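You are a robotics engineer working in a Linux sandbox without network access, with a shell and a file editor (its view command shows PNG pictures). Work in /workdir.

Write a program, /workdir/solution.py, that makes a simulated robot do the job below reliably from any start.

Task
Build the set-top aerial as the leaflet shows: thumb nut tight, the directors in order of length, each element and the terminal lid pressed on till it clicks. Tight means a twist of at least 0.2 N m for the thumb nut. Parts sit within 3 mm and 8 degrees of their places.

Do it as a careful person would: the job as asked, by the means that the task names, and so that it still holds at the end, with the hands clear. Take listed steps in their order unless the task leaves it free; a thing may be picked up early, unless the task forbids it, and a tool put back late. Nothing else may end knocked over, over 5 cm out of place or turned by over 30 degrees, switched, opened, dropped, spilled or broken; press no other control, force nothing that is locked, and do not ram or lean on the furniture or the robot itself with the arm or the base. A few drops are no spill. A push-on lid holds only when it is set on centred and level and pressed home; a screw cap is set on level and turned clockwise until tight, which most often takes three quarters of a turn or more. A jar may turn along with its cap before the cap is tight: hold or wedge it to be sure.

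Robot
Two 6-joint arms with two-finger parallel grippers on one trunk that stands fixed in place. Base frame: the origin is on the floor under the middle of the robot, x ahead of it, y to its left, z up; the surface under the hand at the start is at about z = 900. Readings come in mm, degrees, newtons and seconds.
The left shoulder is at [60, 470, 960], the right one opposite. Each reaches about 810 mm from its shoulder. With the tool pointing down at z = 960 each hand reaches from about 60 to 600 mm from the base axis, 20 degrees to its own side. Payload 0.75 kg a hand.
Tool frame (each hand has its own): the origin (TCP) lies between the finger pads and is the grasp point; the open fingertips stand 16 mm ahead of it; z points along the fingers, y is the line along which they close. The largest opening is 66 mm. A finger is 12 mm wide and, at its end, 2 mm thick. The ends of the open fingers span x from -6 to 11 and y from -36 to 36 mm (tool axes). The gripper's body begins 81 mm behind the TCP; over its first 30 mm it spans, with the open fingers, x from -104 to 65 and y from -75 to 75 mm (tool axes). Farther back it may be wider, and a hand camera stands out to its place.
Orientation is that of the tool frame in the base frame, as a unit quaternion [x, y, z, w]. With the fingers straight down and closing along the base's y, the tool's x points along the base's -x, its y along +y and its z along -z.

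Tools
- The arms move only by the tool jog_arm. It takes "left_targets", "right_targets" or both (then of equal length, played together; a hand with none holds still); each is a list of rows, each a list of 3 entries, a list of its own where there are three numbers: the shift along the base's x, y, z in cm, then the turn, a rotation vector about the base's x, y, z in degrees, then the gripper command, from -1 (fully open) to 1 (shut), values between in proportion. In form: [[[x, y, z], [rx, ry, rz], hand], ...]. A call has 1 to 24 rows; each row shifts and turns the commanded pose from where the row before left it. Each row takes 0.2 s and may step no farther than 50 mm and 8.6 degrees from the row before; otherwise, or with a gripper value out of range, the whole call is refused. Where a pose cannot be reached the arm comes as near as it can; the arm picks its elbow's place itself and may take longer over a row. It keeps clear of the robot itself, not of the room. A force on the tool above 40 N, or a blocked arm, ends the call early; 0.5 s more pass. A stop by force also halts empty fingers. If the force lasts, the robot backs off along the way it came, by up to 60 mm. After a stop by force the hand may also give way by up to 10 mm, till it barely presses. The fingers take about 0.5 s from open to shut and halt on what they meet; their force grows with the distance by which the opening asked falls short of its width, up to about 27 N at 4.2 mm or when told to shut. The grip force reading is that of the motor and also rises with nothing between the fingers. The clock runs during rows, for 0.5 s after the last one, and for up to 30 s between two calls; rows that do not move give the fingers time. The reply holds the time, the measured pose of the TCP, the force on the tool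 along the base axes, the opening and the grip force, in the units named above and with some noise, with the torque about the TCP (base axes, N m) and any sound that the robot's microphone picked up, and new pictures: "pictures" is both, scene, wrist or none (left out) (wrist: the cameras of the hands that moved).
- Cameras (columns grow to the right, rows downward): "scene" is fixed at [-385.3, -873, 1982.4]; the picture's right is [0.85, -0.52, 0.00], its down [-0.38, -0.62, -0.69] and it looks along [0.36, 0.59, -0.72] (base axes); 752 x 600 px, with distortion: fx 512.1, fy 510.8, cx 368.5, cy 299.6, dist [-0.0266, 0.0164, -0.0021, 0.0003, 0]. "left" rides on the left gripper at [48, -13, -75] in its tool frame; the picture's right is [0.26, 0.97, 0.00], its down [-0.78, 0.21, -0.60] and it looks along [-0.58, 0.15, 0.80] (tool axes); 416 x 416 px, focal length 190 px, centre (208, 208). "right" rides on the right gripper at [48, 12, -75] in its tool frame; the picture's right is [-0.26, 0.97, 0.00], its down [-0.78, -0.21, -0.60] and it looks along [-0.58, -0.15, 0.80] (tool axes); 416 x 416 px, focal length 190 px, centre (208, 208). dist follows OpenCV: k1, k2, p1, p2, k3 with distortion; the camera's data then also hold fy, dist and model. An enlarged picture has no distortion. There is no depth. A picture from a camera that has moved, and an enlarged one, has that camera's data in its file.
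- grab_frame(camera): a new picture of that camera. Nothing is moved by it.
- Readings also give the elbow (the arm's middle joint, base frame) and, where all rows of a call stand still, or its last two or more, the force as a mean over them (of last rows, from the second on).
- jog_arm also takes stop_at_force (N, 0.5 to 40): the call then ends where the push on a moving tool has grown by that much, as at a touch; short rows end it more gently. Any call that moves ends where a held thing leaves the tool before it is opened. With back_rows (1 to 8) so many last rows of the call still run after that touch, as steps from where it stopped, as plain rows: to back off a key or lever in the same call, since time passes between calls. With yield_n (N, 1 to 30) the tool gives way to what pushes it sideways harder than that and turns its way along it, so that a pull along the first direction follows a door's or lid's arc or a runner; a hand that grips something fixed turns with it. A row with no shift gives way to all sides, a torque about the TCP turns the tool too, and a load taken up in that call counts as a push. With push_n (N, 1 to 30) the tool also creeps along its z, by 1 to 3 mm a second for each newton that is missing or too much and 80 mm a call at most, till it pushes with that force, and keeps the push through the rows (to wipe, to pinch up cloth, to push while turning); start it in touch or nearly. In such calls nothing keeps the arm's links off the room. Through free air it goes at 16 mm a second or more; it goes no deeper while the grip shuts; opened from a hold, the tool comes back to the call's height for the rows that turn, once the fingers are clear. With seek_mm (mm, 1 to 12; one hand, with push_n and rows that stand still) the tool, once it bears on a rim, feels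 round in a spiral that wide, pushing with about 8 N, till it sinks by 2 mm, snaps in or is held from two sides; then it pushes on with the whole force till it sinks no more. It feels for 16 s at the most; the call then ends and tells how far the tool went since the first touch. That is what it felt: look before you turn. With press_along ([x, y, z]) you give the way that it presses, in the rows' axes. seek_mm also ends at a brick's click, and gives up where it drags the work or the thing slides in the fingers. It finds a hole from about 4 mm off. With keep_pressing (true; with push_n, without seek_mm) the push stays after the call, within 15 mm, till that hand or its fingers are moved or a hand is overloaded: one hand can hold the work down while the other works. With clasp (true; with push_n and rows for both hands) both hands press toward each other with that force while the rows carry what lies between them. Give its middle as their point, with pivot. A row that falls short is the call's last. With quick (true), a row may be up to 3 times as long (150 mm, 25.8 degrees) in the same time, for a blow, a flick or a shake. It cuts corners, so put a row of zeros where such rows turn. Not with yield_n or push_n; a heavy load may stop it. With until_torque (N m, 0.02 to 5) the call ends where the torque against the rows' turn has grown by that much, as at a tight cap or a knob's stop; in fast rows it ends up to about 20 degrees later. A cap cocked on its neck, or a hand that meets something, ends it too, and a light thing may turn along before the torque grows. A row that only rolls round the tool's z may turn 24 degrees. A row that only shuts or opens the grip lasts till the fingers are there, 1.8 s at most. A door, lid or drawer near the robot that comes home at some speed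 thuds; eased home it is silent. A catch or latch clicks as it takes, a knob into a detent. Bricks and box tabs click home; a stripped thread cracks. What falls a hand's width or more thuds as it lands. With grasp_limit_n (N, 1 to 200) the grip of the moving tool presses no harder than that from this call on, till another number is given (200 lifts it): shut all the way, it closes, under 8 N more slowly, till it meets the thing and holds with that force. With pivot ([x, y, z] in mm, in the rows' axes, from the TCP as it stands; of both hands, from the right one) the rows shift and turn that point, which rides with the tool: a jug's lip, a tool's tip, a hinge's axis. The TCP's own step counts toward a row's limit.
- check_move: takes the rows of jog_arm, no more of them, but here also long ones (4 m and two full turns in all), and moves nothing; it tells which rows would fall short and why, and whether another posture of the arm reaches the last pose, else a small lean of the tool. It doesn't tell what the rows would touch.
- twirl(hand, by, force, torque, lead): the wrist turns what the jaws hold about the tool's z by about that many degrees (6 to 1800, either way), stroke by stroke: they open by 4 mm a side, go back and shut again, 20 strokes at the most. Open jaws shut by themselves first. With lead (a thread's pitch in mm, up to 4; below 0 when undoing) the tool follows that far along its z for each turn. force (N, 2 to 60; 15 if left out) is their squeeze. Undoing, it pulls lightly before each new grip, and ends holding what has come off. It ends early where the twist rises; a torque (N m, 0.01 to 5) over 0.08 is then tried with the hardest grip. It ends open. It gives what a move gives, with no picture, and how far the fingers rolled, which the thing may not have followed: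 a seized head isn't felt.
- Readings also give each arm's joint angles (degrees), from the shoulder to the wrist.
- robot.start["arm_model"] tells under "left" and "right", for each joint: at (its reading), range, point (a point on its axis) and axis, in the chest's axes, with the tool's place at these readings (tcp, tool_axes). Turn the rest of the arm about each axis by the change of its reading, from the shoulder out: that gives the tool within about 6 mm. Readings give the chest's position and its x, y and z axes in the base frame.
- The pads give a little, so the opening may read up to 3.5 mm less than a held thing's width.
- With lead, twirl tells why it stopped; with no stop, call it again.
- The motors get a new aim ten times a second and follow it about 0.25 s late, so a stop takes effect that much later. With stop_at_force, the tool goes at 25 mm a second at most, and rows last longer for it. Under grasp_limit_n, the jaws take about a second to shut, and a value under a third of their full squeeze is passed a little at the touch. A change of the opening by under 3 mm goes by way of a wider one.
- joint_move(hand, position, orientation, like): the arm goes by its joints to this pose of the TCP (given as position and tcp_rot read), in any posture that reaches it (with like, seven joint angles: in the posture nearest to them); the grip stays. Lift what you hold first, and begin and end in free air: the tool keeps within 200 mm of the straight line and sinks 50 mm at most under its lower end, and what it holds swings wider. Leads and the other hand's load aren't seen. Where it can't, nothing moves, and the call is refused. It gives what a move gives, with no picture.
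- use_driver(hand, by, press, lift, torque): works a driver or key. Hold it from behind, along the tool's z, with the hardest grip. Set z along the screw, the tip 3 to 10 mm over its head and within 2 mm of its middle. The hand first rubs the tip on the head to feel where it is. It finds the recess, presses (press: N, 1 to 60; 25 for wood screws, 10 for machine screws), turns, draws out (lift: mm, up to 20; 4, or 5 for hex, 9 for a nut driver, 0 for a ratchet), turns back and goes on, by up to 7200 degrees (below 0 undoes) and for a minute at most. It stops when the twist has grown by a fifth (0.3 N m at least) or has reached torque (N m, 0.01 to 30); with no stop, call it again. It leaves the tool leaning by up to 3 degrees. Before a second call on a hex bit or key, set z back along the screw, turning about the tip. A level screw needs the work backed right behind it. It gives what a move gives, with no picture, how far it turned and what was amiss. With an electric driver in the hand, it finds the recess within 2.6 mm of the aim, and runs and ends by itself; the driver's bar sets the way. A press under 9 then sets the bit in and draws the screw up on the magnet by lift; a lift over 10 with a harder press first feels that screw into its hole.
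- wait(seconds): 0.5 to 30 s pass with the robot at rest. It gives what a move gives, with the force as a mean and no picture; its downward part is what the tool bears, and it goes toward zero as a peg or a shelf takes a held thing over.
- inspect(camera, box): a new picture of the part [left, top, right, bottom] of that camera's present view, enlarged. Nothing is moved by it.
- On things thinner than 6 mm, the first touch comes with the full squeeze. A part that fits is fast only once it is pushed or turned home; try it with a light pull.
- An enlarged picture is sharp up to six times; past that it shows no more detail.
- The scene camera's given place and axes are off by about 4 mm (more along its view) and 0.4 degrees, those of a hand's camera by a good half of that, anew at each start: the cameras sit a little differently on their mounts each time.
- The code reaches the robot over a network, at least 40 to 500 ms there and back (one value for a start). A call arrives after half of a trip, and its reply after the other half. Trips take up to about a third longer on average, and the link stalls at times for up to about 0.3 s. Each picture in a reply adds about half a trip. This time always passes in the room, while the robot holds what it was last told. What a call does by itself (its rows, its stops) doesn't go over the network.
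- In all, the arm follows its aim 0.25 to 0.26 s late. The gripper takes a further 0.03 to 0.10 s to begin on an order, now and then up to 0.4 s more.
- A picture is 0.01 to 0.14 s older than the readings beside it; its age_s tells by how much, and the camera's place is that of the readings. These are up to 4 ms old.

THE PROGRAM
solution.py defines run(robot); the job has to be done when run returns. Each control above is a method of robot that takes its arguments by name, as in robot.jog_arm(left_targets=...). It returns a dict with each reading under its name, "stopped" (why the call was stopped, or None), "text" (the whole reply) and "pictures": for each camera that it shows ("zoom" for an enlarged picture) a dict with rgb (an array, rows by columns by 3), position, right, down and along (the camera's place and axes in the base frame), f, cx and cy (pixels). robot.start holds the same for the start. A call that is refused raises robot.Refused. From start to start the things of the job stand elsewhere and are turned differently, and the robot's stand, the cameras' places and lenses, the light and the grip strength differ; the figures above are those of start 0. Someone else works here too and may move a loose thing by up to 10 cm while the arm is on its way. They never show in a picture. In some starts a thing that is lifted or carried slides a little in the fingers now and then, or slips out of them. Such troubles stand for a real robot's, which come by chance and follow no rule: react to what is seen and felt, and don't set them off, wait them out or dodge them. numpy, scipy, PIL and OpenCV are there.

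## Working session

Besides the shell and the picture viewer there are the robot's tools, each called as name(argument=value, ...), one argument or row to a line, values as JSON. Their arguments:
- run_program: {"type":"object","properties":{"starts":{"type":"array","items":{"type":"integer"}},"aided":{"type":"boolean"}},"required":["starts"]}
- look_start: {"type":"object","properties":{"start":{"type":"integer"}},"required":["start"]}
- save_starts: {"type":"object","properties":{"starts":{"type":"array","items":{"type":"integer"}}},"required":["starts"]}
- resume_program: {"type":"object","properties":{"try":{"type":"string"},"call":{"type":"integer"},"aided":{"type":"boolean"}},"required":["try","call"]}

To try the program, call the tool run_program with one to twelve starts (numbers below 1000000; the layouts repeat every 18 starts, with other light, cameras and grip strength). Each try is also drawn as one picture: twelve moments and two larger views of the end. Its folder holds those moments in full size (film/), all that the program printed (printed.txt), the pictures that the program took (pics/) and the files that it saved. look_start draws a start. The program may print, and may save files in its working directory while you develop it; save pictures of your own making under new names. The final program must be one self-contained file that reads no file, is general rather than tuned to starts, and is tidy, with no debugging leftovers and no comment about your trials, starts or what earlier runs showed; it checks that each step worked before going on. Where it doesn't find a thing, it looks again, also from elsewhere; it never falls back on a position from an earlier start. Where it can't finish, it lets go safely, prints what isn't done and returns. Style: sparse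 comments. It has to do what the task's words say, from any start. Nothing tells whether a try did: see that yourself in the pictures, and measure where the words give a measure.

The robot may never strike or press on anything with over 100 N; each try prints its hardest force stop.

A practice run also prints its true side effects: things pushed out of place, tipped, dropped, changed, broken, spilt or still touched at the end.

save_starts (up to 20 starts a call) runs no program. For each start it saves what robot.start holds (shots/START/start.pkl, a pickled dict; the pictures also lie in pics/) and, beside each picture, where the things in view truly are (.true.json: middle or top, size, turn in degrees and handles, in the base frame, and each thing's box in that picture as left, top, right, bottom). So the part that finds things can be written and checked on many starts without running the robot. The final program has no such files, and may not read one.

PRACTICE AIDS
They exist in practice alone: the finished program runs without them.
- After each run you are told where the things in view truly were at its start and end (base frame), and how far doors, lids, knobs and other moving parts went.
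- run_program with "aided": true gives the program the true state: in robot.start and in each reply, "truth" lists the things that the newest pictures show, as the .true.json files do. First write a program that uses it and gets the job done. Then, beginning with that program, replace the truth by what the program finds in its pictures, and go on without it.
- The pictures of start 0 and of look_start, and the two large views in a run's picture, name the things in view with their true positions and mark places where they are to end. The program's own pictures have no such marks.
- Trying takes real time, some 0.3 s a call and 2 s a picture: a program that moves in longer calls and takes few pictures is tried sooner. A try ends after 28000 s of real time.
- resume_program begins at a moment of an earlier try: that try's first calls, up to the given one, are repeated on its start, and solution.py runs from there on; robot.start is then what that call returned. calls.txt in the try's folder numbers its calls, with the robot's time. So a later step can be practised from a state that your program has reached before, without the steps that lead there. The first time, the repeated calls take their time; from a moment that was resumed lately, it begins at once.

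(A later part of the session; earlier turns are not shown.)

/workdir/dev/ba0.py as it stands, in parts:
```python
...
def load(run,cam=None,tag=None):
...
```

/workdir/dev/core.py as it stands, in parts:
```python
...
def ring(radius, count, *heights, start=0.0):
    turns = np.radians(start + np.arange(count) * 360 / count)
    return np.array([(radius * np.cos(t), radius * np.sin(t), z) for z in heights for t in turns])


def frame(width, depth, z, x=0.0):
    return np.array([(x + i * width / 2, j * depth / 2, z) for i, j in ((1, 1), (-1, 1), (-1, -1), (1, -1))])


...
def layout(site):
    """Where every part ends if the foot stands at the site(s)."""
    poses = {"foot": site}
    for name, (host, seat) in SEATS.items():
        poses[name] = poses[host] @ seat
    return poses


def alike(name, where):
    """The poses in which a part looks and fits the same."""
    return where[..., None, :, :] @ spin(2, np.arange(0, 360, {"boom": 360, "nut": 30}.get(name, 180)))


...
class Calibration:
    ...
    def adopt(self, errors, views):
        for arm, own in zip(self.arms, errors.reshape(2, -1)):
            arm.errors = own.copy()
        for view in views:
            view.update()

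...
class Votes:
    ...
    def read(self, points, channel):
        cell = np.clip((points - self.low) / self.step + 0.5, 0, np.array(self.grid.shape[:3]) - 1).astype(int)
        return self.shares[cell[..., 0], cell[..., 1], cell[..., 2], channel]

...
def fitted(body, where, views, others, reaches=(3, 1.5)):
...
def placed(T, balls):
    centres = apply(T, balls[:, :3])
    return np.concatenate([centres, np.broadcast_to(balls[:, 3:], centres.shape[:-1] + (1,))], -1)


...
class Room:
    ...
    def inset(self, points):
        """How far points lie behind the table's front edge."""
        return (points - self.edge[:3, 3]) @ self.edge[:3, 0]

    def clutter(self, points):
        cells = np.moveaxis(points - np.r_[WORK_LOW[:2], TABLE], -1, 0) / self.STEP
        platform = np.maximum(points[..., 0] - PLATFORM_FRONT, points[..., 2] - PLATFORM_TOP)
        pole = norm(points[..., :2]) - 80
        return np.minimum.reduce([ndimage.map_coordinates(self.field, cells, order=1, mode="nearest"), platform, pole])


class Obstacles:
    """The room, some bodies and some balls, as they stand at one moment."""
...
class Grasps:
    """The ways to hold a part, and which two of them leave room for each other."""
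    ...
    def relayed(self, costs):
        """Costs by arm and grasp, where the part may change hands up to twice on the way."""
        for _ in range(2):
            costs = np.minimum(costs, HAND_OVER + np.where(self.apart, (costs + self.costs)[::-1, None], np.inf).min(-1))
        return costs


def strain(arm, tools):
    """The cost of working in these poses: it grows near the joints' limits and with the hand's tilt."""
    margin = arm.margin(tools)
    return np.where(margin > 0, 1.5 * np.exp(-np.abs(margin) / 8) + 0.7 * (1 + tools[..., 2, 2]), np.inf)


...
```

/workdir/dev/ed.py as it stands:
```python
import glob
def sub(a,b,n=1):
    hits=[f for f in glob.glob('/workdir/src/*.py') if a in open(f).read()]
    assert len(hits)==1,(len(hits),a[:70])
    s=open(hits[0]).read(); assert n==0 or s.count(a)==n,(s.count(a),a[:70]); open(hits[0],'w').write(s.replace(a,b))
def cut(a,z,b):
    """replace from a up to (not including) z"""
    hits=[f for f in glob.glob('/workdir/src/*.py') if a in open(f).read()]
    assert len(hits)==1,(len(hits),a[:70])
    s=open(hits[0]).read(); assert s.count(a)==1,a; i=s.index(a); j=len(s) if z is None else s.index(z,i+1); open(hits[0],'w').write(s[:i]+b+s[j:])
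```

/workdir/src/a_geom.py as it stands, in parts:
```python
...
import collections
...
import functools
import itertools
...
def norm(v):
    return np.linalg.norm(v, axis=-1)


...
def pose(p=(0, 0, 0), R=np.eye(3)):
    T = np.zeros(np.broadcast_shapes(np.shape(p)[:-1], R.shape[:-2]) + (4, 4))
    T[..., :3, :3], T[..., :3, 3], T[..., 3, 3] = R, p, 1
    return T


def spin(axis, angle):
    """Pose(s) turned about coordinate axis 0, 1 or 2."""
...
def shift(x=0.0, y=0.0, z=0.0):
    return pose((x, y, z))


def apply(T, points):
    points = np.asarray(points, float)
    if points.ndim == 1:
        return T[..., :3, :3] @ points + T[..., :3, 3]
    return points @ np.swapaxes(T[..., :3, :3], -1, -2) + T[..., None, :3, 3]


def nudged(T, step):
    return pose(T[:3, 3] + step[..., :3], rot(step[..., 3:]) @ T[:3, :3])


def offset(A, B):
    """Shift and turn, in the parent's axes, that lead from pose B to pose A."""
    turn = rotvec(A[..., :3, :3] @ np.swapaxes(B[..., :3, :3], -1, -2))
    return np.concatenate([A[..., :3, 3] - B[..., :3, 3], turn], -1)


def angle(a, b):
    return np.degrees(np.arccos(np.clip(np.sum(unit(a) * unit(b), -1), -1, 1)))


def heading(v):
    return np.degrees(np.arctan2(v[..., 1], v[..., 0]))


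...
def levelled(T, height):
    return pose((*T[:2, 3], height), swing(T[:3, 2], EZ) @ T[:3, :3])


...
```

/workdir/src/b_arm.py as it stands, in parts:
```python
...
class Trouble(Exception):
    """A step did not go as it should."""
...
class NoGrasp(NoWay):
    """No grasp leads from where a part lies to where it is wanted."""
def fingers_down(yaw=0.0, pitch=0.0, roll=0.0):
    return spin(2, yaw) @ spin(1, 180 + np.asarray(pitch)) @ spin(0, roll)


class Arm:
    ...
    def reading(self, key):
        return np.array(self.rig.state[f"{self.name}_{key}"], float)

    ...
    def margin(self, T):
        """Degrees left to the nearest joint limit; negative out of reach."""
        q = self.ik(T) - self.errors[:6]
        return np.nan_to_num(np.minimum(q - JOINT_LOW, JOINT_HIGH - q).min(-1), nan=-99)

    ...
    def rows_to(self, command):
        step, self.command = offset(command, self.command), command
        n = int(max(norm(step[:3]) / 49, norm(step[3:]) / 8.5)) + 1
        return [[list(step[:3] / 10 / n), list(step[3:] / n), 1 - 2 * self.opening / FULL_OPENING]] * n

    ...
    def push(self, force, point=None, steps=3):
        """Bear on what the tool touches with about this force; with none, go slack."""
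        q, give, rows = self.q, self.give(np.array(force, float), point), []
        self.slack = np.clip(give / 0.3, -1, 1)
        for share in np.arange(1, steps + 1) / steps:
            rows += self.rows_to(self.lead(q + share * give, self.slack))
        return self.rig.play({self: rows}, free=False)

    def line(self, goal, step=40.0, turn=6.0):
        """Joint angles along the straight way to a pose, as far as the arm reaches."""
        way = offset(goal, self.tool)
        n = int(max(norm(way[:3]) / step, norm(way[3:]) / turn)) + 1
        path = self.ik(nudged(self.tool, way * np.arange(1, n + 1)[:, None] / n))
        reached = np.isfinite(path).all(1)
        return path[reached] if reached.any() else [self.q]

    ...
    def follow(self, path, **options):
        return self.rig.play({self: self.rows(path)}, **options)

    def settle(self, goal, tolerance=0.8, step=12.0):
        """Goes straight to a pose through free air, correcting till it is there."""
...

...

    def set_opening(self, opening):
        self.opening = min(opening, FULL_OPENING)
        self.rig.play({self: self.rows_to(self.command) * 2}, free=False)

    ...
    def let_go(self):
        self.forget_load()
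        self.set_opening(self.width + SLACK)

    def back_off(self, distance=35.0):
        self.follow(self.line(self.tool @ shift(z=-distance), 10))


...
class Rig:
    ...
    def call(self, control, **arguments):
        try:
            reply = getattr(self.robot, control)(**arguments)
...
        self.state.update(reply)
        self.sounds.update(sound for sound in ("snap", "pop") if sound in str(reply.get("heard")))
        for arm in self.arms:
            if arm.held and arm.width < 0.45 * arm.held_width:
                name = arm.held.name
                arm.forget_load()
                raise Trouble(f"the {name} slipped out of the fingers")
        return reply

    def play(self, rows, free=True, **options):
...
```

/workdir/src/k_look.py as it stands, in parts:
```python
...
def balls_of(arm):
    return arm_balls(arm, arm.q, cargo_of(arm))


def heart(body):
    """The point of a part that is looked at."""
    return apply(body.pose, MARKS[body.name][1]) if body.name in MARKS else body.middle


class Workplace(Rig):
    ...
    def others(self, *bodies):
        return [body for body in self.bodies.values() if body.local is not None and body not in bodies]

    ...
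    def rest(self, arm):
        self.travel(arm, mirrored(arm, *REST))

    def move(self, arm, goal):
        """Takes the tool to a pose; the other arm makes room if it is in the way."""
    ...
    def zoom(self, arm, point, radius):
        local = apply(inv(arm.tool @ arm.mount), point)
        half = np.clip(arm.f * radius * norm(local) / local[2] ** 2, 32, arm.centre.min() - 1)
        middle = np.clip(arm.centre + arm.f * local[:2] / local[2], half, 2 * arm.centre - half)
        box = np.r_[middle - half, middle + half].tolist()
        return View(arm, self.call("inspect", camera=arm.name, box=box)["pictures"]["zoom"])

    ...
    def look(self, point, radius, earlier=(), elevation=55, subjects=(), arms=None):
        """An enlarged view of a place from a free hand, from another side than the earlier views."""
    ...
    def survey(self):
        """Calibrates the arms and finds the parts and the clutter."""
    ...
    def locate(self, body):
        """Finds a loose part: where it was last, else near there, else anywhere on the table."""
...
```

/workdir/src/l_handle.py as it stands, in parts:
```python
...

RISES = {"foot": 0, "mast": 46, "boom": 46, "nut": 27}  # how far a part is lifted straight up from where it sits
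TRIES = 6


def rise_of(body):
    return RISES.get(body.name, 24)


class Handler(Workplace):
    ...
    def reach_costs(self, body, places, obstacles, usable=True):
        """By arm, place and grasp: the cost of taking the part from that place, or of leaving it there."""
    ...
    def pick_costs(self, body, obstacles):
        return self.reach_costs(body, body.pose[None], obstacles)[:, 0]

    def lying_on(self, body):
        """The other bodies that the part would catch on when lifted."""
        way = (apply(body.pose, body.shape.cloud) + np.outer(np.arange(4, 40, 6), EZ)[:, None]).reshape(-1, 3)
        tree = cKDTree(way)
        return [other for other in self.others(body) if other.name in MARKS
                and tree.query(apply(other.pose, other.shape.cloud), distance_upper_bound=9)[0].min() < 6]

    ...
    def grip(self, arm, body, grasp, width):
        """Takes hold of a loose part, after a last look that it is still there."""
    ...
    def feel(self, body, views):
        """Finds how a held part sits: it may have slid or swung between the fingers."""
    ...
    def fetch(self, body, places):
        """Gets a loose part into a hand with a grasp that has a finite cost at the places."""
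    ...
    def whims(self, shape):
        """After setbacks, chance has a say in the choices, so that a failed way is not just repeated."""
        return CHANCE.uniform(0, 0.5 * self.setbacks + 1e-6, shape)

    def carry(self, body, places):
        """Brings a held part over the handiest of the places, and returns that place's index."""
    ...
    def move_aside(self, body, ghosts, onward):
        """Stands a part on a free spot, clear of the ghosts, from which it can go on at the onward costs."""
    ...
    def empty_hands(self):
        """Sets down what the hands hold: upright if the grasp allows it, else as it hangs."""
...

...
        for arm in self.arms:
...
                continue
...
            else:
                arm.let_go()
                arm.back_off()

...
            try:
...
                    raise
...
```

```bash
cd /workdir && cat > src/m_site.py <<'E'


# ---------------------------------------------------------------- a place to build

MOVING_ASIDE = 2.5  # the cost of standing a part elsewhere first


def screwing_pose(arm, nut, turn=0.0):
    """The hand straight over the nut, with the fingertips low on its head."""
    place = nut[..., :3, 3] + 22.5 * EZ
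    return pose(place) @ fingers_down(heading(place - arm.shoulder) + turn)


def sliding_way(start, site, timing=1.0, count=25):
    way, share = offset(site, start)[..., None, :], np.linspace(0, 1, count)
    turn = heading(start[:3, 0]) + ((way[..., 5] + 90) % 180 - 90) * share ** timing
    return pose(np.r_[start[:2, 3], TABLE] + way[..., :3] * np.outer(share, (1, 1, 0))) @ spin(2, turn)


def swept(body, way):
    """Whether the foot, or the hand that slides it, would come near a body on this way."""
    local = apply(inv(way), apply(body.pose, body.shape.balls[::3]))[..., :2]
    return norm(np.maximum(np.abs(local) - (98, 30), 0)).min((-1, -2)) < (70 if body.name == "mast" else 43)


class SitePlanner(Handler):
    """Slides the foot to where the arms reach every seat, and clears what would be in the way there."""

    def ghosts(self, site, before=None):
        """The aerial as it will stand when a given part's turn has come."""
        poses = layout(site)
        return [self.bodies[name].at(poses[name]) for name in itertools.takewhile(lambda name: name != before, poses)]

    def seat_costs(self, body, seat, obstacles):
        return self.reach_costs(body, alike(body.name, seat), obstacles, Grasps(body.name, body.shape).firm).min(1)

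    def onward_costs(self, body, site):
        obstacles = Obstacles(self.room, self.ghosts(site, body.name))
        return Grasps(body.name, body.shape).relayed(self.seat_costs(body, layout(site)[body.name], obstacles))

    def among(self, *bodies):
        return Obstacles(self.room, [*map(self.bodies.get, BOARDS), *bodies])

    def site_costs(self, sites):
        """A rough measure of the work and the risk of building at each of the sites."""
        foot, poses = self.bodies["foot"], layout(sites)
        way = sliding_way(foot.pose, sites, count=5)
        cost = 2 * np.min([strain(arm, shift(z=20) @ screwing_pose(arm, poses["nut"])) for arm in self.arms], 0)
        cost += np.sqrt(norm(offset(way[:, -1], way[:, 0]))) / 8
        cost += np.maximum(5 - self.room.inset(apply(sites, foot.shape.corners)).min(1), 0) / 10
        for name in SEATS:
            body = self.bodies[name]
            grasps = Grasps(name, body.shape)
            held = (grasps.relayed(self.pick_costs(body, self.among(body))) + grasps.costs)[:, grasps.firm]
            tools = alike(name, poses[name])[:, ::1 + 3 * (name == "nut"), None] @ grasps.tools[grasps.firm]
            seating = np.stack([strain(arm, shift(z=rise_of(body)) @ tools).min(1) for arm in self.arms], 1)
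            cost += (seating + np.minimum(held, 6)).min((1, 2))
            beside = norm(np.maximum(np.abs(apply(inv(poses["boom"]), heart(body))[:, :2]) - (215, 0), 0))
            shaded = np.clip((130 - beside) / 60, 0, 1) * (name not in ("mast", "boom"))
            cost += MOVING_ASIDE * np.maximum(swept(body, way) * (1 + (name == "boom")), shaded)
            cost += np.clip(1 - self.room.inset(poses[name][:, :3, 3]) / 60, 0, 1.5)
        return cost

    def choose_site(self):
        """The foot's pose to build at, and the way to slide it there."""
        foot, fixed = self.bodies["foot"], self.among()
        rim = foot.shape.balls[foot.shape.balls[:, 2] < 9][::2]
        x, y, yaw = np.array(list(itertools.product(range(260, 570, 15), range(-500, 420, 20), range(0, 360, 15)))).T
        sites = np.r_[alike("foot", foot.pose), pose(np.c_[x, y, 0 * x + TABLE]) @ spin(2, yaw)]
        sites = sites[self.room.inset(apply(sites, rim[:, :3])).min(1) > -45]
        sites = sites[np.max([arm.margin(screwing_pose(arm, layout(sites)["nut"])) for arm in self.arms], 0) > 0]
        for balls in (rim[::6], rim):
            sites = sites[fixed.clearance(placed(sites, balls), floor=0).min(1) > 6]
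        cost = self.site_costs(sites)
        for site in sites[np.argsort(cost)[:np.isfinite(cost).sum()]]:
            if min(self.room.clutter(apply(ghost.pose, ghost.shape.corners)).min() for ghost in self.ghosts(site)[1:]) < 25:
                continue
            for timing in (1, 0.4, 2.5):
                way = sliding_way(foot.pose, site, timing)
                clearance = fixed.clearance(placed(way, rim), floor=0).min(1)
                if clearance.min() > min(3, clearance[0] - 2) and all(
                        np.isfinite(self.onward_costs(self.bodies[name], site)).any() for name in SEATS):
                    return site, way
        raise Trouble("there is no place to build the aerial")

    def clear(self, body, site, way=()):
        self.locate(body)
        for other in self.lying_on(body):
            if body not in self.lying_on(other):
                self.clear(other, site, way)
        ghosts = self.ghosts(site, body.name) + [self.bodies["foot"].at(where) for where in way[::3]]
        self.move_aside(body, ghosts, self.onward_costs(body, site))

    def in_the_way(self, body, site, way):
        onward = self.onward_costs(body, site) + Grasps(body.name, body.shape).costs
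        now, later = ((self.pick_costs(body, self.among(body, *ghosts)) + onward).min()
                      for ghosts in ([], self.ghosts(site, body.name)))
        return later >= now + MOVING_ASIDE or swept(body, way) or body in self.lying_on(self.bodies["boom"])

    def slide(self, way):
        """Drags the foot by its socket as far along the way as one grasp allows, and returns the rest of the way."""
        foot = self.bodies["foot"]
        grasps = Grasps("foot", foot.shape)
        way = way @ spin(2, 180 * (angle(way[0, :3, 0], foot.pose[:3, 0]) > 90))
        costs = self.reach_costs(foot, way, self.obstacles(foot))
        stretch = np.isfinite(np.cumsum(costs, 1))
        merit = stretch.sum(1) - np.where(stretch, costs, 0).max(1) - self.whims(costs[:, 0].shape)
        side, index = np.unravel_index(merit.argmax(), merit.shape)
        arm, count = self.arms[side], stretch[side, :, index].sum()
        if count < 2:
            raise NoGrasp("no grasp serves for the foot")
        self.rest(self.other(arm))
        self.grip(arm, foot, grasps.tools[index], grasps.widths[index])
        tools = way[:count] @ inv(levelled(foot.pose, TABLE)) @ arm.tool
        arm.follow(arm.ik(tools), free=False)
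        lag = offset(tools[-1], arm.tool) * (1, 1, 0, 0, 0, 1)
        arm.follow(arm.line(nudged(tools[-1], lag * min(0.8, 15 / norm(lag)))), free=False)
        for _ in range(2):
            arm.push((0, 0, 0))
        arm.let_go()
        arm.back_off()
        return way[count - 1:]

    def set_foot(self):
        foot = self.bodies["foot"]
        site, way = self.choose_site()
        for body in map(self.bodies.get, (*MARKS, "boom")):
            if self.in_the_way(body, site, way):
                self.persist(self.clear, body, site, way)
        for _ in range(5):
            self.locate(foot)
            foot.local = foot.local @ spin(2, 180 * (angle(site[:3, 0], foot.pose[:3, 0]) > 90))
            if norm(offset(foot.pose, site) * (1, 1, 0, 0, 0, 2)) < 10:
                return
            if len(way) < 2 or norm(offset(foot.pose, way[0])[:2]) > 15:
                way = sliding_way(foot.pose, site)
            way = self.slide(way)
        raise Trouble("the foot is not in its place")
E
cat > src/n_build.py <<'E'


# ---------------------------------------------------------------- building

ENTRIES = {"mast": 34, "boom": 31.3, "nut": 16.3, "lid": 6}  # the height over its seat at which a part first touches
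CLICKING = ("reflector", "dipole", "lid", *DIRECTORS)
TIGHT = 0.25  # N m beyond the twist of the free-running nut
NUT_WIDTH = 24.8


def key_point(body):
    """Where a part meets its seat, in the part's frame."""
    return STUD_HOLE * EX * (body.name == "boom")


class Builder(SitePlanner):
    """Fits the parts in the leaflet's order."""

    def __init__(self, robot):
        super().__init__(robot)
        self.fitted, self.tight, self.pops_mended = [], False, 0

    def host(self, body):
        return self.bodies[SEATS[body.name][0]]

    def seat(self, body):
        return self.host(body).pose @ SEATS[body.name][1]

    def sits(self, body):
        """Whether the part is on its seat; the boom droops and the nut stands high until it is tight."""
        seat, point = self.seat(body), key_point(body)
        gap = apply(body.pose, point) - apply(seat, point)
        turn = norm(offset(alike(body.name, body.pose), seat)[:, 3:]).min()
        high, askew = {"nut": (12, 22), "boom": (5.5, 11)}.get(body.name, (3, 7))
        return norm(gap[:2]) < 3.5 and abs(gap[2]) < high and turn < askew

    def carry_along(self, host, before):
        """What is fitted on a part that has moved has moved with it."""
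        for body in self.fitted:
            if self.host(body) is host:
                old, body.local = body.local, host.local @ inv(before) @ body.local
                self.carry_along(body, old)

    def track(self, body, views):
        """Brings the pose of a part of the aerial up to date, and tells whether it was seen there."""
        before, pivot = body.local, pose(key_point(body))
        level = before @ spin(0, -np.degrees(np.arcsin(before[2, 1])))
        starts = [level @ pose(step) for step in (0 * EX, *ring(4, 4, 0), -3 * EZ)]
        if body.name == "boom":
            turns = [spin(2, turn) for turn in (-4, -2, 2, 4)] + [spin(1, turn) for turn in (-7, -4, -2, 2, 4, 7)]
            starts += [level @ pivot @ turn @ inv(pivot) for turn in turns]
        tries = [body.at(start) for start in starts]
        for guess in tries:
            fit([guess], views, self.others(body), (4, 2, 1.2), leeway=(4, 4, 3, 1, 1, 3))
        guess = max(tries, key=lambda guess: guess.support)
        if guess.support > 0.8 * SURE:
            body.adopt(guess)
            self.carry_along(body, before)
        return guess.support > 0.8 * SURE

    def review(self, body):
        radius, views = np.clip(norm(body.shape.high) + 20, 40, 240), []
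        for _ in range(2):
            views.append(self.look(body.middle, radius, views, 40, [body]))
        return self.track(body, views)

    def find_aerial(self):
        foot, before = self.bodies["foot"], self.bodies["foot"].local
        self.locate(foot)
        foot.local = foot.local @ spin(2, 180 * (angle(before[:3, 0], foot.pose[:3, 0]) > 90))
        self.carry_along(foot, before)
        for body in self.fitted[:2]:
            self.review(body)

    def watch(self, body):
        """Measures a held part and its seat together, with its own hand's camera and with the other one's."""
        host, entry = self.host(body), ENTRIES.get(body.name, 9)
        point = apply(self.seat(body), key_point(body) + (entry + 6) * EZ)
        radius = {"nut": 32, "lid": 45}.get(body.name, 75)
        own = self.zoom(body.holder, point, 0.8 * radius)
        views = [own, self.look(point, radius, [own], 25, [body, host])]
        self.feel(body, views)
        if not self.track(host, views):
            self.find_aerial()
            return False
        before = host.local
        fit([body, host], views, self.others(body, host), (1.5, 1.2), leeway=(2, 2, 2, 1, 1, 1))
        self.carry_along(host, before)
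        return body.support > 0.7 * SURE

    def line_up(self, body, attempt):
        """Holds the part just over its seat; later attempts aim a little beside where the last one stuck."""
        arm, entry = body.holder, ENTRIES.get(body.name, 9)
        aside = spin(2, 137 * attempt)[:3, 0] * 0.6 * np.sqrt(max(attempt - 1, 0))
        for _ in range(6):
            seen = self.watch(body)
            goal = pose(aside) @ self.seat(body) @ inv(body.local)
            error = offset(shift(z=entry + 5) @ goal, arm.tool)
            if not seen or norm(error[:2]) > 15 or norm(error[3:]) > 12:
                arm.follow(arm.line(shift(z=10) @ arm.tool, 5))
                self.hover(body)
            elif norm(error * (1, 1, 0.5, 1, 1, 1)) > 3.5:
                arm.settle(shift(z=entry + 5) @ goal, step=5)
            else:
                arm.settle(shift(z=entry + 3) @ goal, 0.5, step=3)
                return goal
        raise Trouble(f"the {body.name} does not line up with its seat")

    def hover(self, body):
        turned = self.carry(body, alike(body.name, self.seat(body)))
        body.local = alike(body.name, body.local)[-turned]

    def lower(self, body, goal):
        """Lets a part down in short steps, and tells whether it went in."""
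        arm, entry = body.holder, ENTRIES.get(body.name, 9)
        end = 7 if body.name == "nut" else 0
        for height in np.linspace(entry, end, 2 + int((entry - end) / 6))[1:]:
            arm.follow(arm.line(shift(z=height) @ goal, 2), free=False)
            if offset(arm.tool, goal)[2] > height + 2.5 and body.name not in CLICKING:
                pivot = shift(z=height) @ goal @ body.local @ pose(key_point(body))
                turns = np.sin(np.linspace(0, 4 * np.pi, 21)) * (12 if body.name == "nut" else 1.5)
                wriggle = arm.ik(pivot @ spin(2, turns) @ inv(pivot) @ shift(z=height) @ goal)
                arm.follow(wriggle[np.isfinite(wriggle).all(1)], free=False)
            if offset(arm.tool, goal)[2] > height + 3.2:
                break
        return offset(arm.tool, goal)[2] < end + 4.5

    def press(self, body, most=12):
        """Presses a held part on, harder and harder, and tells whether it clicked."""
        arm, start = body.holder, body.pose
        for force in range(3, most + 1, 2):
            if self.sounds["snap"] or offset(start, body.pose)[2] > 12:
                break
            arm.push(-force * EZ, body.pose[:3, 3])
        for _ in range(2):
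            arm.push(-1.5 * EZ, body.pose[:3, 3])
        return self.sounds["snap"] > 0

    def insert(self, body):
        arm = body.holder
        self.hover(body)
        for attempt in range(9 if body.name == "nut" else 5):
            goal = self.line_up(body, attempt)
            self.sounds["snap"] = 0
            inside = self.lower(body, goal)
            if body.name in CLICKING:
                inside = self.press(body, 9 if inside else 5) or self.watch(body) and self.sits(body)
            elif inside:
                arm.push(-2.5 * EZ, apply(body.pose, key_point(body)))
            if inside:
                arm.let_go()
                arm.back_off()
                return
            arm.follow(arm.line(shift(z=ENTRIES.get(body.name, 9) + 6) @ goal, 4))
        raise Trouble(f"the {body.name} does not go onto its seat")

    def press_again(self, body):
        grasps = Grasps(body.name, body.shape)
        cost = self.reach_costs(body, body.pose[None], self.obstacles(), grasps.firm)[:, 0] + grasps.costs
        side, index = np.unravel_index((cost + self.whims(cost.shape)).argmin(), cost.shape)
        arm, where, self.sounds["snap"] = self.arms[side], body.pose, 0
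        self.grip(arm, body, grasps.tools[index], grasps.widths[index])
        self.press(body, 15)
        arm.let_go()
        arm.back_off()
        body.local = where

    def fit_part(self, body):
        if not (body.local is not None and self.sits(body) and self.review(body) and self.sits(body)):
            site = self.bodies["foot"].pose
            self.locate(body)
            for other in self.lying_on(body):
                self.clear(other, site)
                self.locate(body)
            try:
                self.fetch(body, self.seat_costs(body, self.seat(body), self.obstacles(body)))
            except NoGrasp:
                self.clear(body, site)
                raise
            self.insert(body)
            if not (body.name in CLICKING and self.sounds["snap"]) and not (self.review(body) and self.sits(body)):
                raise Trouble(f"the {body.name} is not on its seat")
        if body.name in CLICKING:
            if not self.sounds["snap"]:
                self.press_again(body)
            if not self.sounds["snap"]:
                raise Trouble(f"the {body.name} has not clicked")
            body.local = self.seat(body)
        self.fitted.append(body)
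        self.sounds["snap"] = 0

    def mend(self):
        """After a pop, finds the part that has come loose and presses it on again."""
        for body in [body for body in self.fitted[::-1] if body.name in CLICKING]:
            if self.pops_mended >= self.sounds["pop"]:
                return
            if self.review(body) and self.sits(body):
                self.press_again(body)
                self.pops_mended += self.sounds.pop("snap")
            else:
                self.fitted.remove(body)
                self.pops_mended += 1
        self.pops_mended = self.sounds["pop"]

    def twist(self, arm):
        return np.mean([self.call("wait", seconds=0.5)[f"{arm.name}_moment"][2] for _ in range(3)])

    def twist_home(self, arm, free_twist):
        """Turns on in small steps, bearing down to keep the foot still, and tells whether the nut got tight."""
        arm.push(-6 * EZ)
        for step in range(16):
            twist = self.twist(arm) - free_twist
            if twist > TIGHT or arm.margin(arm.tool) < -3 or (step > 4 and twist < 0.06):
                return twist > TIGHT
            arm.roll(np.clip(70 * (TIGHT - twist), 3, 8))
        return False

    def tighten(self):
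        nut, twists = self.bodies["nut"], [0.05]
        arm = min(self.arms, key=lambda arm: strain(arm, screwing_pose(arm, nut.pose)))
        arm.opening = NUT_WIDTH + SLACK
        self.move(arm, shift(z=18) @ screwing_pose(arm, nut.pose, 150))
        for _ in range(16):
            own = self.zoom(arm, nut.middle, 30)
            views = [own, self.look(nut.middle, 60, [own], 25, [nut])]
            self.track(self.bodies["boom"], views)
            nut.local = levelled(nut.local, nut.local[2, 3])
            if not self.track(nut, views):
                self.find_aerial()
                raise Trouble("the nut is not where it was")
            arm.settle(screwing_pose(arm, nut.pose, 150), step=5)
            arm.set_opening(0)
            for _ in range(2):
                if abs(arm.width - NUT_WIDTH) > 3:
                    break
                if arm.roll(140, until_torque=0.11)["stopped"] or arm.reading("moment")[2] > np.median(twists) + 0.1:
                    self.tight = abs(arm.width - NUT_WIDTH) < 3 and self.twist_home(arm, np.median(twists))
                    break
                twists.append(arm.reading("moment")[2])
            arm.set_opening(NUT_WIDTH + SLACK)
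            if self.tight:
                arm.back_off(22)
                return self.find_aerial()
            arm.follow(arm.arc(arm.q, arm.ik(shift(z=3) @ screwing_pose(arm, nut.pose, 150)), turn=8))
        raise Trouble("the nut does not get tight")

    def remaining(self):
        return [name for name in SEATS if self.bodies[name] not in self.fitted]

    def build(self):
        self.survey()
        self.persist(self.set_foot)
        for _ in range(2 * len(SEATS)):
            if not self.remaining():
                return
            name = self.remaining()[0]
            self.persist(self.fit_part, self.bodies[name])
            if name == "nut":
                self.persist(self.tighten)
            self.persist(self.mend)

    def finish(self):
        """Leaves the hands empty and clear of the aerial."""
        for arm in self.arms:
            with contextlib.suppress(Trouble):
                self.persist(self.rest, arm)


def run(robot):
    builder = Builder(robot)
    try:
        builder.build()
        print("The aerial is built.")
    except Trouble as trouble:
        undone = builder.remaining() + ["tightening the nut"] * (not builder.tight)
        print(f"Stopped: {trouble}. Not done: {', '.join(undone) or 'making sure of every click'}.")
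    builder.finish()
E
cd dev && python - <<'E'
from ed import *
sub("import functools","import contextlib\nimport functools")
sub('RISES = {"foot": 0, "mast": 44, "boom": 42}','RISES = {"foot": 0, "mast": 46, "boom": 46, "nut": 27}')
sub('''    def set_opening(self''','''    def roll(self, turn, **options):
        """Turns the tool clockwise about its own axis."""
        return self.rig.play({self: self.rows_to(self.command @ spin(2, turn))}, free=False, **options)

    def set_opening(self''')
sub('''        reply = getattr(self.robot, control)(**arguments)
''','''        try:
            reply = getattr(self.robot, control)(**arguments)
        except self.robot.Refused as refusal:
            raise Trouble(f"a call was refused ({refusal})") from refusal
''')
s=open('/workdir/src/l_handle.py').read()+'''
    def withdraw(self):
        """Draws the hands back from whatever they are close to."""
        for arm in self.arms:
            if self.obstacles(beside=self.other(arm)).clearance(balls_of(arm)).min() > 10:
                continue
            if arm.held and arm.held.name != "foot":
                arm.follow(arm.line(shift(z=rise_of(arm.held)) @ arm.tool, 6))
            else:
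                arm.let_go()
                arm.back_off()

    def persist(self, step, *arguments):
        """Does a step, starting over with empty hands after each setback."""
        for setbacks in range(TRIES):
            try:
                self.setbacks = setbacks
                if setbacks:
                    self.withdraw()
                self.empty_hands()
                return step(*arguments)
            except Trouble as trouble:
                if setbacks == TRIES - 1:
                    raise
                print(f"Trying again: {trouble}.")
'''
s=s.replace('\n\ndef rise_of','TRIES = 6\n\n\ndef rise_of')
open('/workdir/src/l_handle.py','w').write(s)
E
cd ..; python - <<'E'
import pickle,glob
seen=set()
for f in sorted(glob.glob('/workdir/runs/0[12]*/calls.pkl')):
    h=open(f,'rb')
    while True:
        try: n,name,k,r=pickle.load(h)
        except EOFError: break
        for a,b in r.items():
            if a not in seen or a=='heard':
                seen.add(a)
                if not a.startswith(('left','right','chest','text','truth')): print(repr(a)[:150],repr(b)[:150])
E
```

```text
'stopped' None
'time' 3.2
'taken' ''
'3.43 times; it has an f, cx and cy of its own' ''
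'2.67 times; it has an f, cx and cy of its own' ''
'2.92 times; it has an f, cx and cy of its own' ''
'2.53 times; it has an f, cx and cy of its own' ''
'2.22 times; it has an f, cx and cy of its own' ''
'6.63 times; it has an f, cx and cy of its own' ''
'2.78 times; it has an f, cx and cy of its own' ''
'2.28 times; it has an f, cx and cy of its own' ''
'4.95 times; it has an f, cx and cy of its own' ''
'2.54 times; it has an f, cx and cy of its own' ''
'2.51 times; it has an f, cx and cy of its own' ''
'3.40 times; it has an f, cx and cy of its own' ''
'6.93 times; it has an f, cx and cy of its own' ''
'4.14 times; it has an f, cx and cy of its own' ''
'4.26 times; it has an f, cx and cy of its own' ''
'4.28 times; it has an f, cx and cy of its own' ''
'heard' 'thud'
'fingers rolled' 150.0
'strokes' 2
'5.10 times; it has an f, cx and cy of its own' ''
'3.21 times; it has an f, cx and cy of its own' ''
'2.74 times; it has an f, cx and cy of its own' ''
'heard' 'thud'
'4.05 times; it has an f, cx and cy of its own' ''
'the right tool went since the first touch' [1.4, 1.2, -0.1]
'4.27 times; it has an f, cx and cy of its own' ''
'4.62 times; it has an f, cx and cy of its own' ''
'stopped in row 15 (right hand)' 'the held thing left the tool; the commanded pose is now the measured one'
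'stops so far' 1
'stopped in row 5 (right hand)' 'the arm was blocked; the commanded pose is now the measured one'
'stopped in row 12 (right hand)' 'the torque grew by the amount asked; the commanded pose is now the measured one'
'stopped in row 1 (left hand)' 'the force on the tool passed its limit at 40 N (the readings are from after the stop); the commanded pose is now the measured one'
'2.44 times; it has an f, cx and cy of its own' ''
'3.31 times; it has an f, cx and cy of its own' ''
'3.82 times; it has an f, cx and cy of its own' ''
'2.52 times; it has an f, cx and cy of its own' ''
'2.11 times; it has an f, cx and cy of its own' ''
'2.12 times; it has an f, cx and cy of its own' ''
'6.38 times; it has an f, cx and cy of its own' ''
'2.71 times; it has an f, cx and cy of its own' ''
'4.53 times; it has an f, cx and cy of its own' ''
'heard' 'snap'
'heard' 'pop'
'2.68 times; it has an f, cx and cy of its own' ''
```

```bash
cd /workdir && wc -l src/*.py && cat src/a_geom.py src/b_arm.py
```

```text
   127 src/a_geom.py
   210 src/b_arm.py
   105 src/c_view.py
   101 src/d_shape.py
    65 src/e_parts.py
   146 src/f_fit.py
   130 src/g_calib.py
   258 src/h_find.py
   175 src/i_room.py
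   118 src/j_grasp.py
   189 src/k_look.py
   213 src/l_handle.py
   138 src/m_site.py
   277 src/n_build.py
  2252 total
"""Builds the set-top aerial with two arms.

The arms calibrate themselves from their hand cameras, every part is located by fitting
its shape to pictures, and each fitting is watched and checked before the next one.
Units: mm, degrees, newtons.
"""
import collections
import contextlib
import functools
import itertools

import cv2
import numpy as np
from scipy import ndimage
from scipy.optimize import least_squares
from scipy.sparse.csgraph import dijkstra
from scipy.spatial import ConvexHull, cKDTree
from scipy.spatial.distance import cdist
from scipy.spatial.transform import Rotation

TABLE = 900.0
EX, EY, EZ = np.eye(3)
CHANCE = np.random.default_rng(0)
inv = np.linalg.inv


# ---------------------------------------------------------------- geometry

def norm(v):
    return np.linalg.norm(v, axis=-1)


def unit(v):
    v = np.asarray(v, float)
    return v / np.maximum(norm(v), 1e-9)[..., None]


def rot(vector):
    return Rotation.from_rotvec(np.array(vector, float), degrees=True).as_matrix()


def rotvec(R):
    return Rotation.from_matrix(R[..., :3, :3]).as_rotvec(degrees=True)


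def pose(p=(0, 0, 0), R=np.eye(3)):
    T = np.zeros(np.broadcast_shapes(np.shape(p)[:-1], R.shape[:-2]) + (4, 4))
    T[..., :3, :3], T[..., :3, 3], T[..., 3, 3] = R, p, 1
    return T


def spin(axis, angle):
    """Pose(s) turned about coordinate axis 0, 1 or 2."""
    c, s = np.cos(np.radians(angle)), np.sin(np.radians(angle))
    T = np.zeros(np.shape(angle) + (4, 4)) + np.eye(4)
    i, j = (axis + 1) % 3, (axis + 2) % 3
    T[..., i, i], T[..., i, j], T[..., j, i], T[..., j, j] = c, -s, s, c
    return T


def shift(x=0.0, y=0.0, z=0.0):
    return pose((x, y, z))


def apply(T, points):
    points = np.asarray(points, float)
    if points.ndim == 1:
        return T[..., :3, :3] @ points + T[..., :3, 3]
    return points @ np.swapaxes(T[..., :3, :3], -1, -2) + T[..., None, :3, 3]


def nudged(T, step):
    return pose(T[:3, 3] + step[..., :3], rot(step[..., 3:]) @ T[:3, :3])


def offset(A, B):
    """Shift and turn, in the parent's axes, that lead from pose B to pose A."""
    turn = rotvec(A[..., :3, :3] @ np.swapaxes(B[..., :3, :3], -1, -2))
    return np.concatenate([A[..., :3, 3] - B[..., :3, 3], turn], -1)


def angle(a, b):
    return np.degrees(np.arccos(np.clip(np.sum(unit(a) * unit(b), -1), -1, 1)))


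def heading(v):
    return np.degrees(np.arctan2(v[..., 1], v[..., 0]))


def swing(a, b):
    """The shortest rotation that takes direction a to direction b."""
    return rot(unit(np.cross(a, b)) * angle(a, b))


def levelled(T, height):
    return pose((*T[:2, 3], height), swing(T[:3, 2], EZ) @ T[:3, :3])


# ---------------------------------------------------------------- kinematics

UPPER_ARM, FOREARM, HAND_LENGTH = (60.0, 0.0, 300.0), 300.0, 199.8


def forward(q, shoulder, side):
    """Poses of the elbow, the wrist and the tool."""
    q = np.asarray(q, float)
    elbow = pose(shoulder) @ spin(2, -side * q[..., 0]) @ spin(1, q[..., 1]) @ pose(UPPER_ARM)
    wrist = elbow @ spin(1, q[..., 2]) @ shift(z=FOREARM) @ spin(2, -side * q[..., 3])
    tool = wrist @ spin(1, q[..., 4]) @ spin(2, -side * q[..., 5]) @ shift(z=HAND_LENGTH)
    return elbow, wrist, tool


def inverse(T, shoulder, side):
    """Joint angles for tool pose(s); NaN where the arm is too short."""
    w = T[..., :3, 3] - HAND_LENGTH * T[..., :3, 2] - shoulder
    upper = norm(UPPER_ARM)
    kink = np.degrees(np.arctan2(UPPER_ARM[0], UPPER_ARM[2]))
    c = (np.sum(w * w, -1) - upper ** 2 - FOREARM ** 2) / (2 * upper * FOREARM)
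    bend = np.arccos(np.where(np.abs(c) <= 1, c, np.nan))
    lean = np.degrees(np.arctan2(norm(w[..., :2]), w[..., 2])
                      - np.arctan2(FOREARM * np.sin(bend), upper + FOREARM * np.cos(bend)))
    yaw, bend = heading(w), np.degrees(bend)
    M = spin(1, -lean - bend) @ spin(2, -yaw) @ T
    roll = heading(M[..., :2, 2])
    pitch = np.degrees(np.arccos(np.clip(M[..., 2, 2], -1, 1)))
    twist = np.degrees(np.arctan2(M[..., 2, 1], -M[..., 2, 0]))
    return np.stack([-side * yaw, lean - kink, bend + kink, -side * roll, pitch, -side * twist], -1)


JOINT_LOW = np.array([-100, -70, 30, -120, 12, -168])
JOINT_HIGH = np.array([100, 66, 165, 120, 120, 168])
SOFTNESS = np.array([1.33, 0.216, 0.252, 5.7, 1.55, 5.5])  # degrees per N m
FULL_OPENING = 66.0
SLACK = 16.0  # how much wider than a part the fingers open


class Trouble(Exception):
    """A step did not go as it should."""


class NoWay(Trouble):
    """The arms cannot do a step as things stand."""


class NoGrasp(NoWay):
    """No grasp leads from where a part lies to where it is wanted."""


def fingers_down(yaw=0.0, pitch=0.0, roll=0.0):
    return spin(2, yaw) @ spin(1, 180 + np.asarray(pitch)) @ spin(0, roll)


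class Arm:
    """One arm. Poses are true ones: the readings corrected by the calibration."""

    def __init__(self, rig, name):
        self.rig, self.name, self.side = rig, name, 1 if name == "left" else -1
        start = rig.state
        model = start["arm_model"][name]
        chest = np.round(start["chest position"])
        self.given_shoulder = chest + model["point"][1]
        tool = pose(chest + model["tcp"], Rotation.from_matrix(np.transpose(model["tool_axes"])).as_matrix())
        picture = start["pictures"][name]
        self.given_mount = inv(tool) @ camera_pose(picture)
        self.f, self.centre = picture["f"], np.array([picture["cx"], picture["cy"]])
        self.errors = np.zeros(15)      # joint offsets, the camera's shift and turn, the shoulder's shift
        self.slack = np.zeros(6)        # where each joint lies in its friction band, -1 to 1
        self.command = self.lead(self.q, self.slack)
        self.opening = FULL_OPENING
        self.held, self.held_width = None, 0.0
        self.table_tone = np.zeros(3, np.float32)

    @property
    def shoulder(self):
        return self.given_shoulder + self.errors[12:]

    def fk(self, q):
        return forward(q, self.shoulder, self.side)[2]

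    def ik(self, T):
        return inverse(T, self.shoulder, self.side)

    def reading(self, key):
        return np.array(self.rig.state[f"{self.name}_{key}"], float)

    @property
    def motors(self):
        read = pose(self.reading("position"), Rotation.from_quat(self.reading("tcp_rot")).as_matrix())
        return inverse(read, self.given_shoulder, self.side)

    @property
    def q(self):
        return self.motors + self.errors[:6]

    @property
    def tool(self):
        return self.fk(self.q)

    @property
    def mount(self):
        return pose(self.errors[6:9], rot(self.errors[9:12])) @ self.given_mount

    @property
    def width(self):
        return float(self.reading("width"))

    def margin(self, T):
        """Degrees left to the nearest joint limit; negative out of reach."""
        q = self.ik(T) - self.errors[:6]
        return np.nan_to_num(np.minimum(q - JOINT_LOW, JOINT_HIGH - q).min(-1), nan=-99)

    def lead(self, q, slack):
        """The command that holds the joints at these angles against their sag and friction."""
        reach = norm(forward(q, self.shoulder, self.side)[1][:2, 3] - self.shoulder[:2]) / 1000
        sag, band = (0, 0.3 - 2.8 * reach, -0.52, 0, 0, 0), (0.15, 0.08 + 1.5 * reach, 0.38, 0.12, 0.17, 0.1)
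        return self.fk(q - self.errors[:6] + sag + np.multiply(band, slack))

    def give(self, force, point=None):
        """How far the joints yield when the tool exerts a force at a point."""
        local = np.zeros(3) if point is None else apply(inv(self.tool), point)
        levers = np.degrees(apply(self.fk(self.q + 0.01 * np.eye(6)), local) - apply(self.tool, local)) / 10
        return SOFTNESS * (levers @ force)

    def rows_to(self, command):
        step, self.command = offset(command, self.command), command
        n = int(max(norm(step[:3]) / 49, norm(step[3:]) / 8.5)) + 1
        return [[list(step[:3] / 10 / n), list(step[3:] / n), 1 - 2 * self.opening / FULL_OPENING]] * n

    def rows(self, path):
        rows = []
        for before, q in zip([self.q, *path], path):
            self.slack = np.clip(self.slack + (q - before) / 0.04, -1, 1)
            rows += self.rows_to(self.lead(q, self.slack))
        return rows

    def push(self, force, point=None, steps=3):
        """Bear on what the tool touches with about this force; with none, go slack."""
        q, give, rows = self.q, self.give(np.array(force, float), point), []
        self.slack = np.clip(give / 0.3, -1, 1)
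        for share in np.arange(1, steps + 1) / steps:
            rows += self.rows_to(self.lead(q + share * give, self.slack))
        return self.rig.play({self: rows}, free=False)

    def line(self, goal, step=40.0, turn=6.0):
        """Joint angles along the straight way to a pose, as far as the arm reaches."""
        way = offset(goal, self.tool)
        n = int(max(norm(way[:3]) / step, norm(way[3:]) / turn)) + 1
        path = self.ik(nudged(self.tool, way * np.arange(1, n + 1)[:, None] / n))
        reached = np.isfinite(path).all(1)
        return path[reached] if reached.any() else [self.q]

    def arc(self, start, goal, step=34.0, turn=6.0):
        """Joint angles from one set to another, with a soft beginning and end."""
        probe = self.fk(np.linspace(start, goal, 13))
        way = offset(probe[1:], probe[:-1])
        share = np.linspace(0, 1, int(max(norm(way[:, :3]).sum() / step, norm(way[:, 3:]).sum() / turn)) + 4)[1:]
        return start + np.outer(share ** 2 * (3 - 2 * share), goal - start)

    def follow(self, path, **options):
        return self.rig.play({self: self.rows(path)}, **options)

    def settle(self, goal, tolerance=0.8, step=12.0):
        """Goes straight to a pose through free air, correcting till it is there."""
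        for attempt in range(5):
            self.follow(self.line(goal, step))
            error = offset(self.tool, goal)[:3]
            if norm(error * (1, 1, 0.7)) < tolerance:
                return
            if attempt and norm(error) > max(4, 2 * tolerance):
                raise Trouble(f"the {self.name} hand is held up")

    def roll(self, turn, **options):
        """Turns the tool clockwise about its own axis."""
        return self.rig.play({self: self.rows_to(self.command @ spin(2, turn))}, free=False, **options)

    def set_opening(self, opening):
        self.opening = min(opening, FULL_OPENING)
        self.rig.play({self: self.rows_to(self.command) * 2}, free=False)

    def take(self, body, local):
        if body.holder:
            body.holder.held = None
        body.local, body.holder, self.held, self.held_width = local, self, body, self.width

    def forget_load(self):
        if self.held:
            self.held.local, self.held.holder, self.held = self.held.pose, None, None

    def let_go(self):
        self.forget_load()
        self.set_opening(self.width + SLACK)

    def back_off(self, distance=35.0):
        self.follow(self.line(self.tool @ shift(z=-distance), 10))


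def camera_pose(picture):
    axes = np.stack([picture["right"], picture["down"], picture["along"]], 1)
    return pose(picture["position"], Rotation.from_matrix(axes).as_matrix())


class Rig:
    """The link to the robot, with its latest readings."""

    def __init__(self, robot):
        self.robot, self.state = robot, dict(robot.start)
        self.arms = [Arm(self, "left"), Arm(self, "right")]
        self.sounds = collections.Counter()

    def other(self, arm):
        return self.arms[1 - self.arms.index(arm)]

    def call(self, control, **arguments):
        try:
            reply = getattr(self.robot, control)(**arguments)
        except self.robot.Refused as refusal:
            raise Trouble(f"a call was refused ({refusal})") from refusal
        self.state.update(reply)
        self.sounds.update(sound for sound in ("snap", "pop") if sound in str(reply.get("heard")))
        for arm in self.arms:
            if arm.held and arm.width < 0.45 * arm.held_width:
                name = arm.held.name
                arm.forget_load()
                raise Trouble(f"the {name} slipped out of the fingers")
        return reply

    def play(self, rows, free=True, **options):
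        count = max(len(r) for r in rows.values())
        rows = {arm: r + [[[0, 0, 0], [0, 0, 0], r[-1][2]]] * (count - len(r)) for arm, r in rows.items()}
        for i in range(0, count, 24):
            reply = self.call("jog_arm", **{f"{a.name}_targets": r[i:i + 24] for a, r in rows.items()}, **options)
            if reply["stopped"]:
                break
        for arm in rows:
            if free or reply["stopped"]:
                arm.command = arm.lead(arm.q, arm.slack)
        return reply
```

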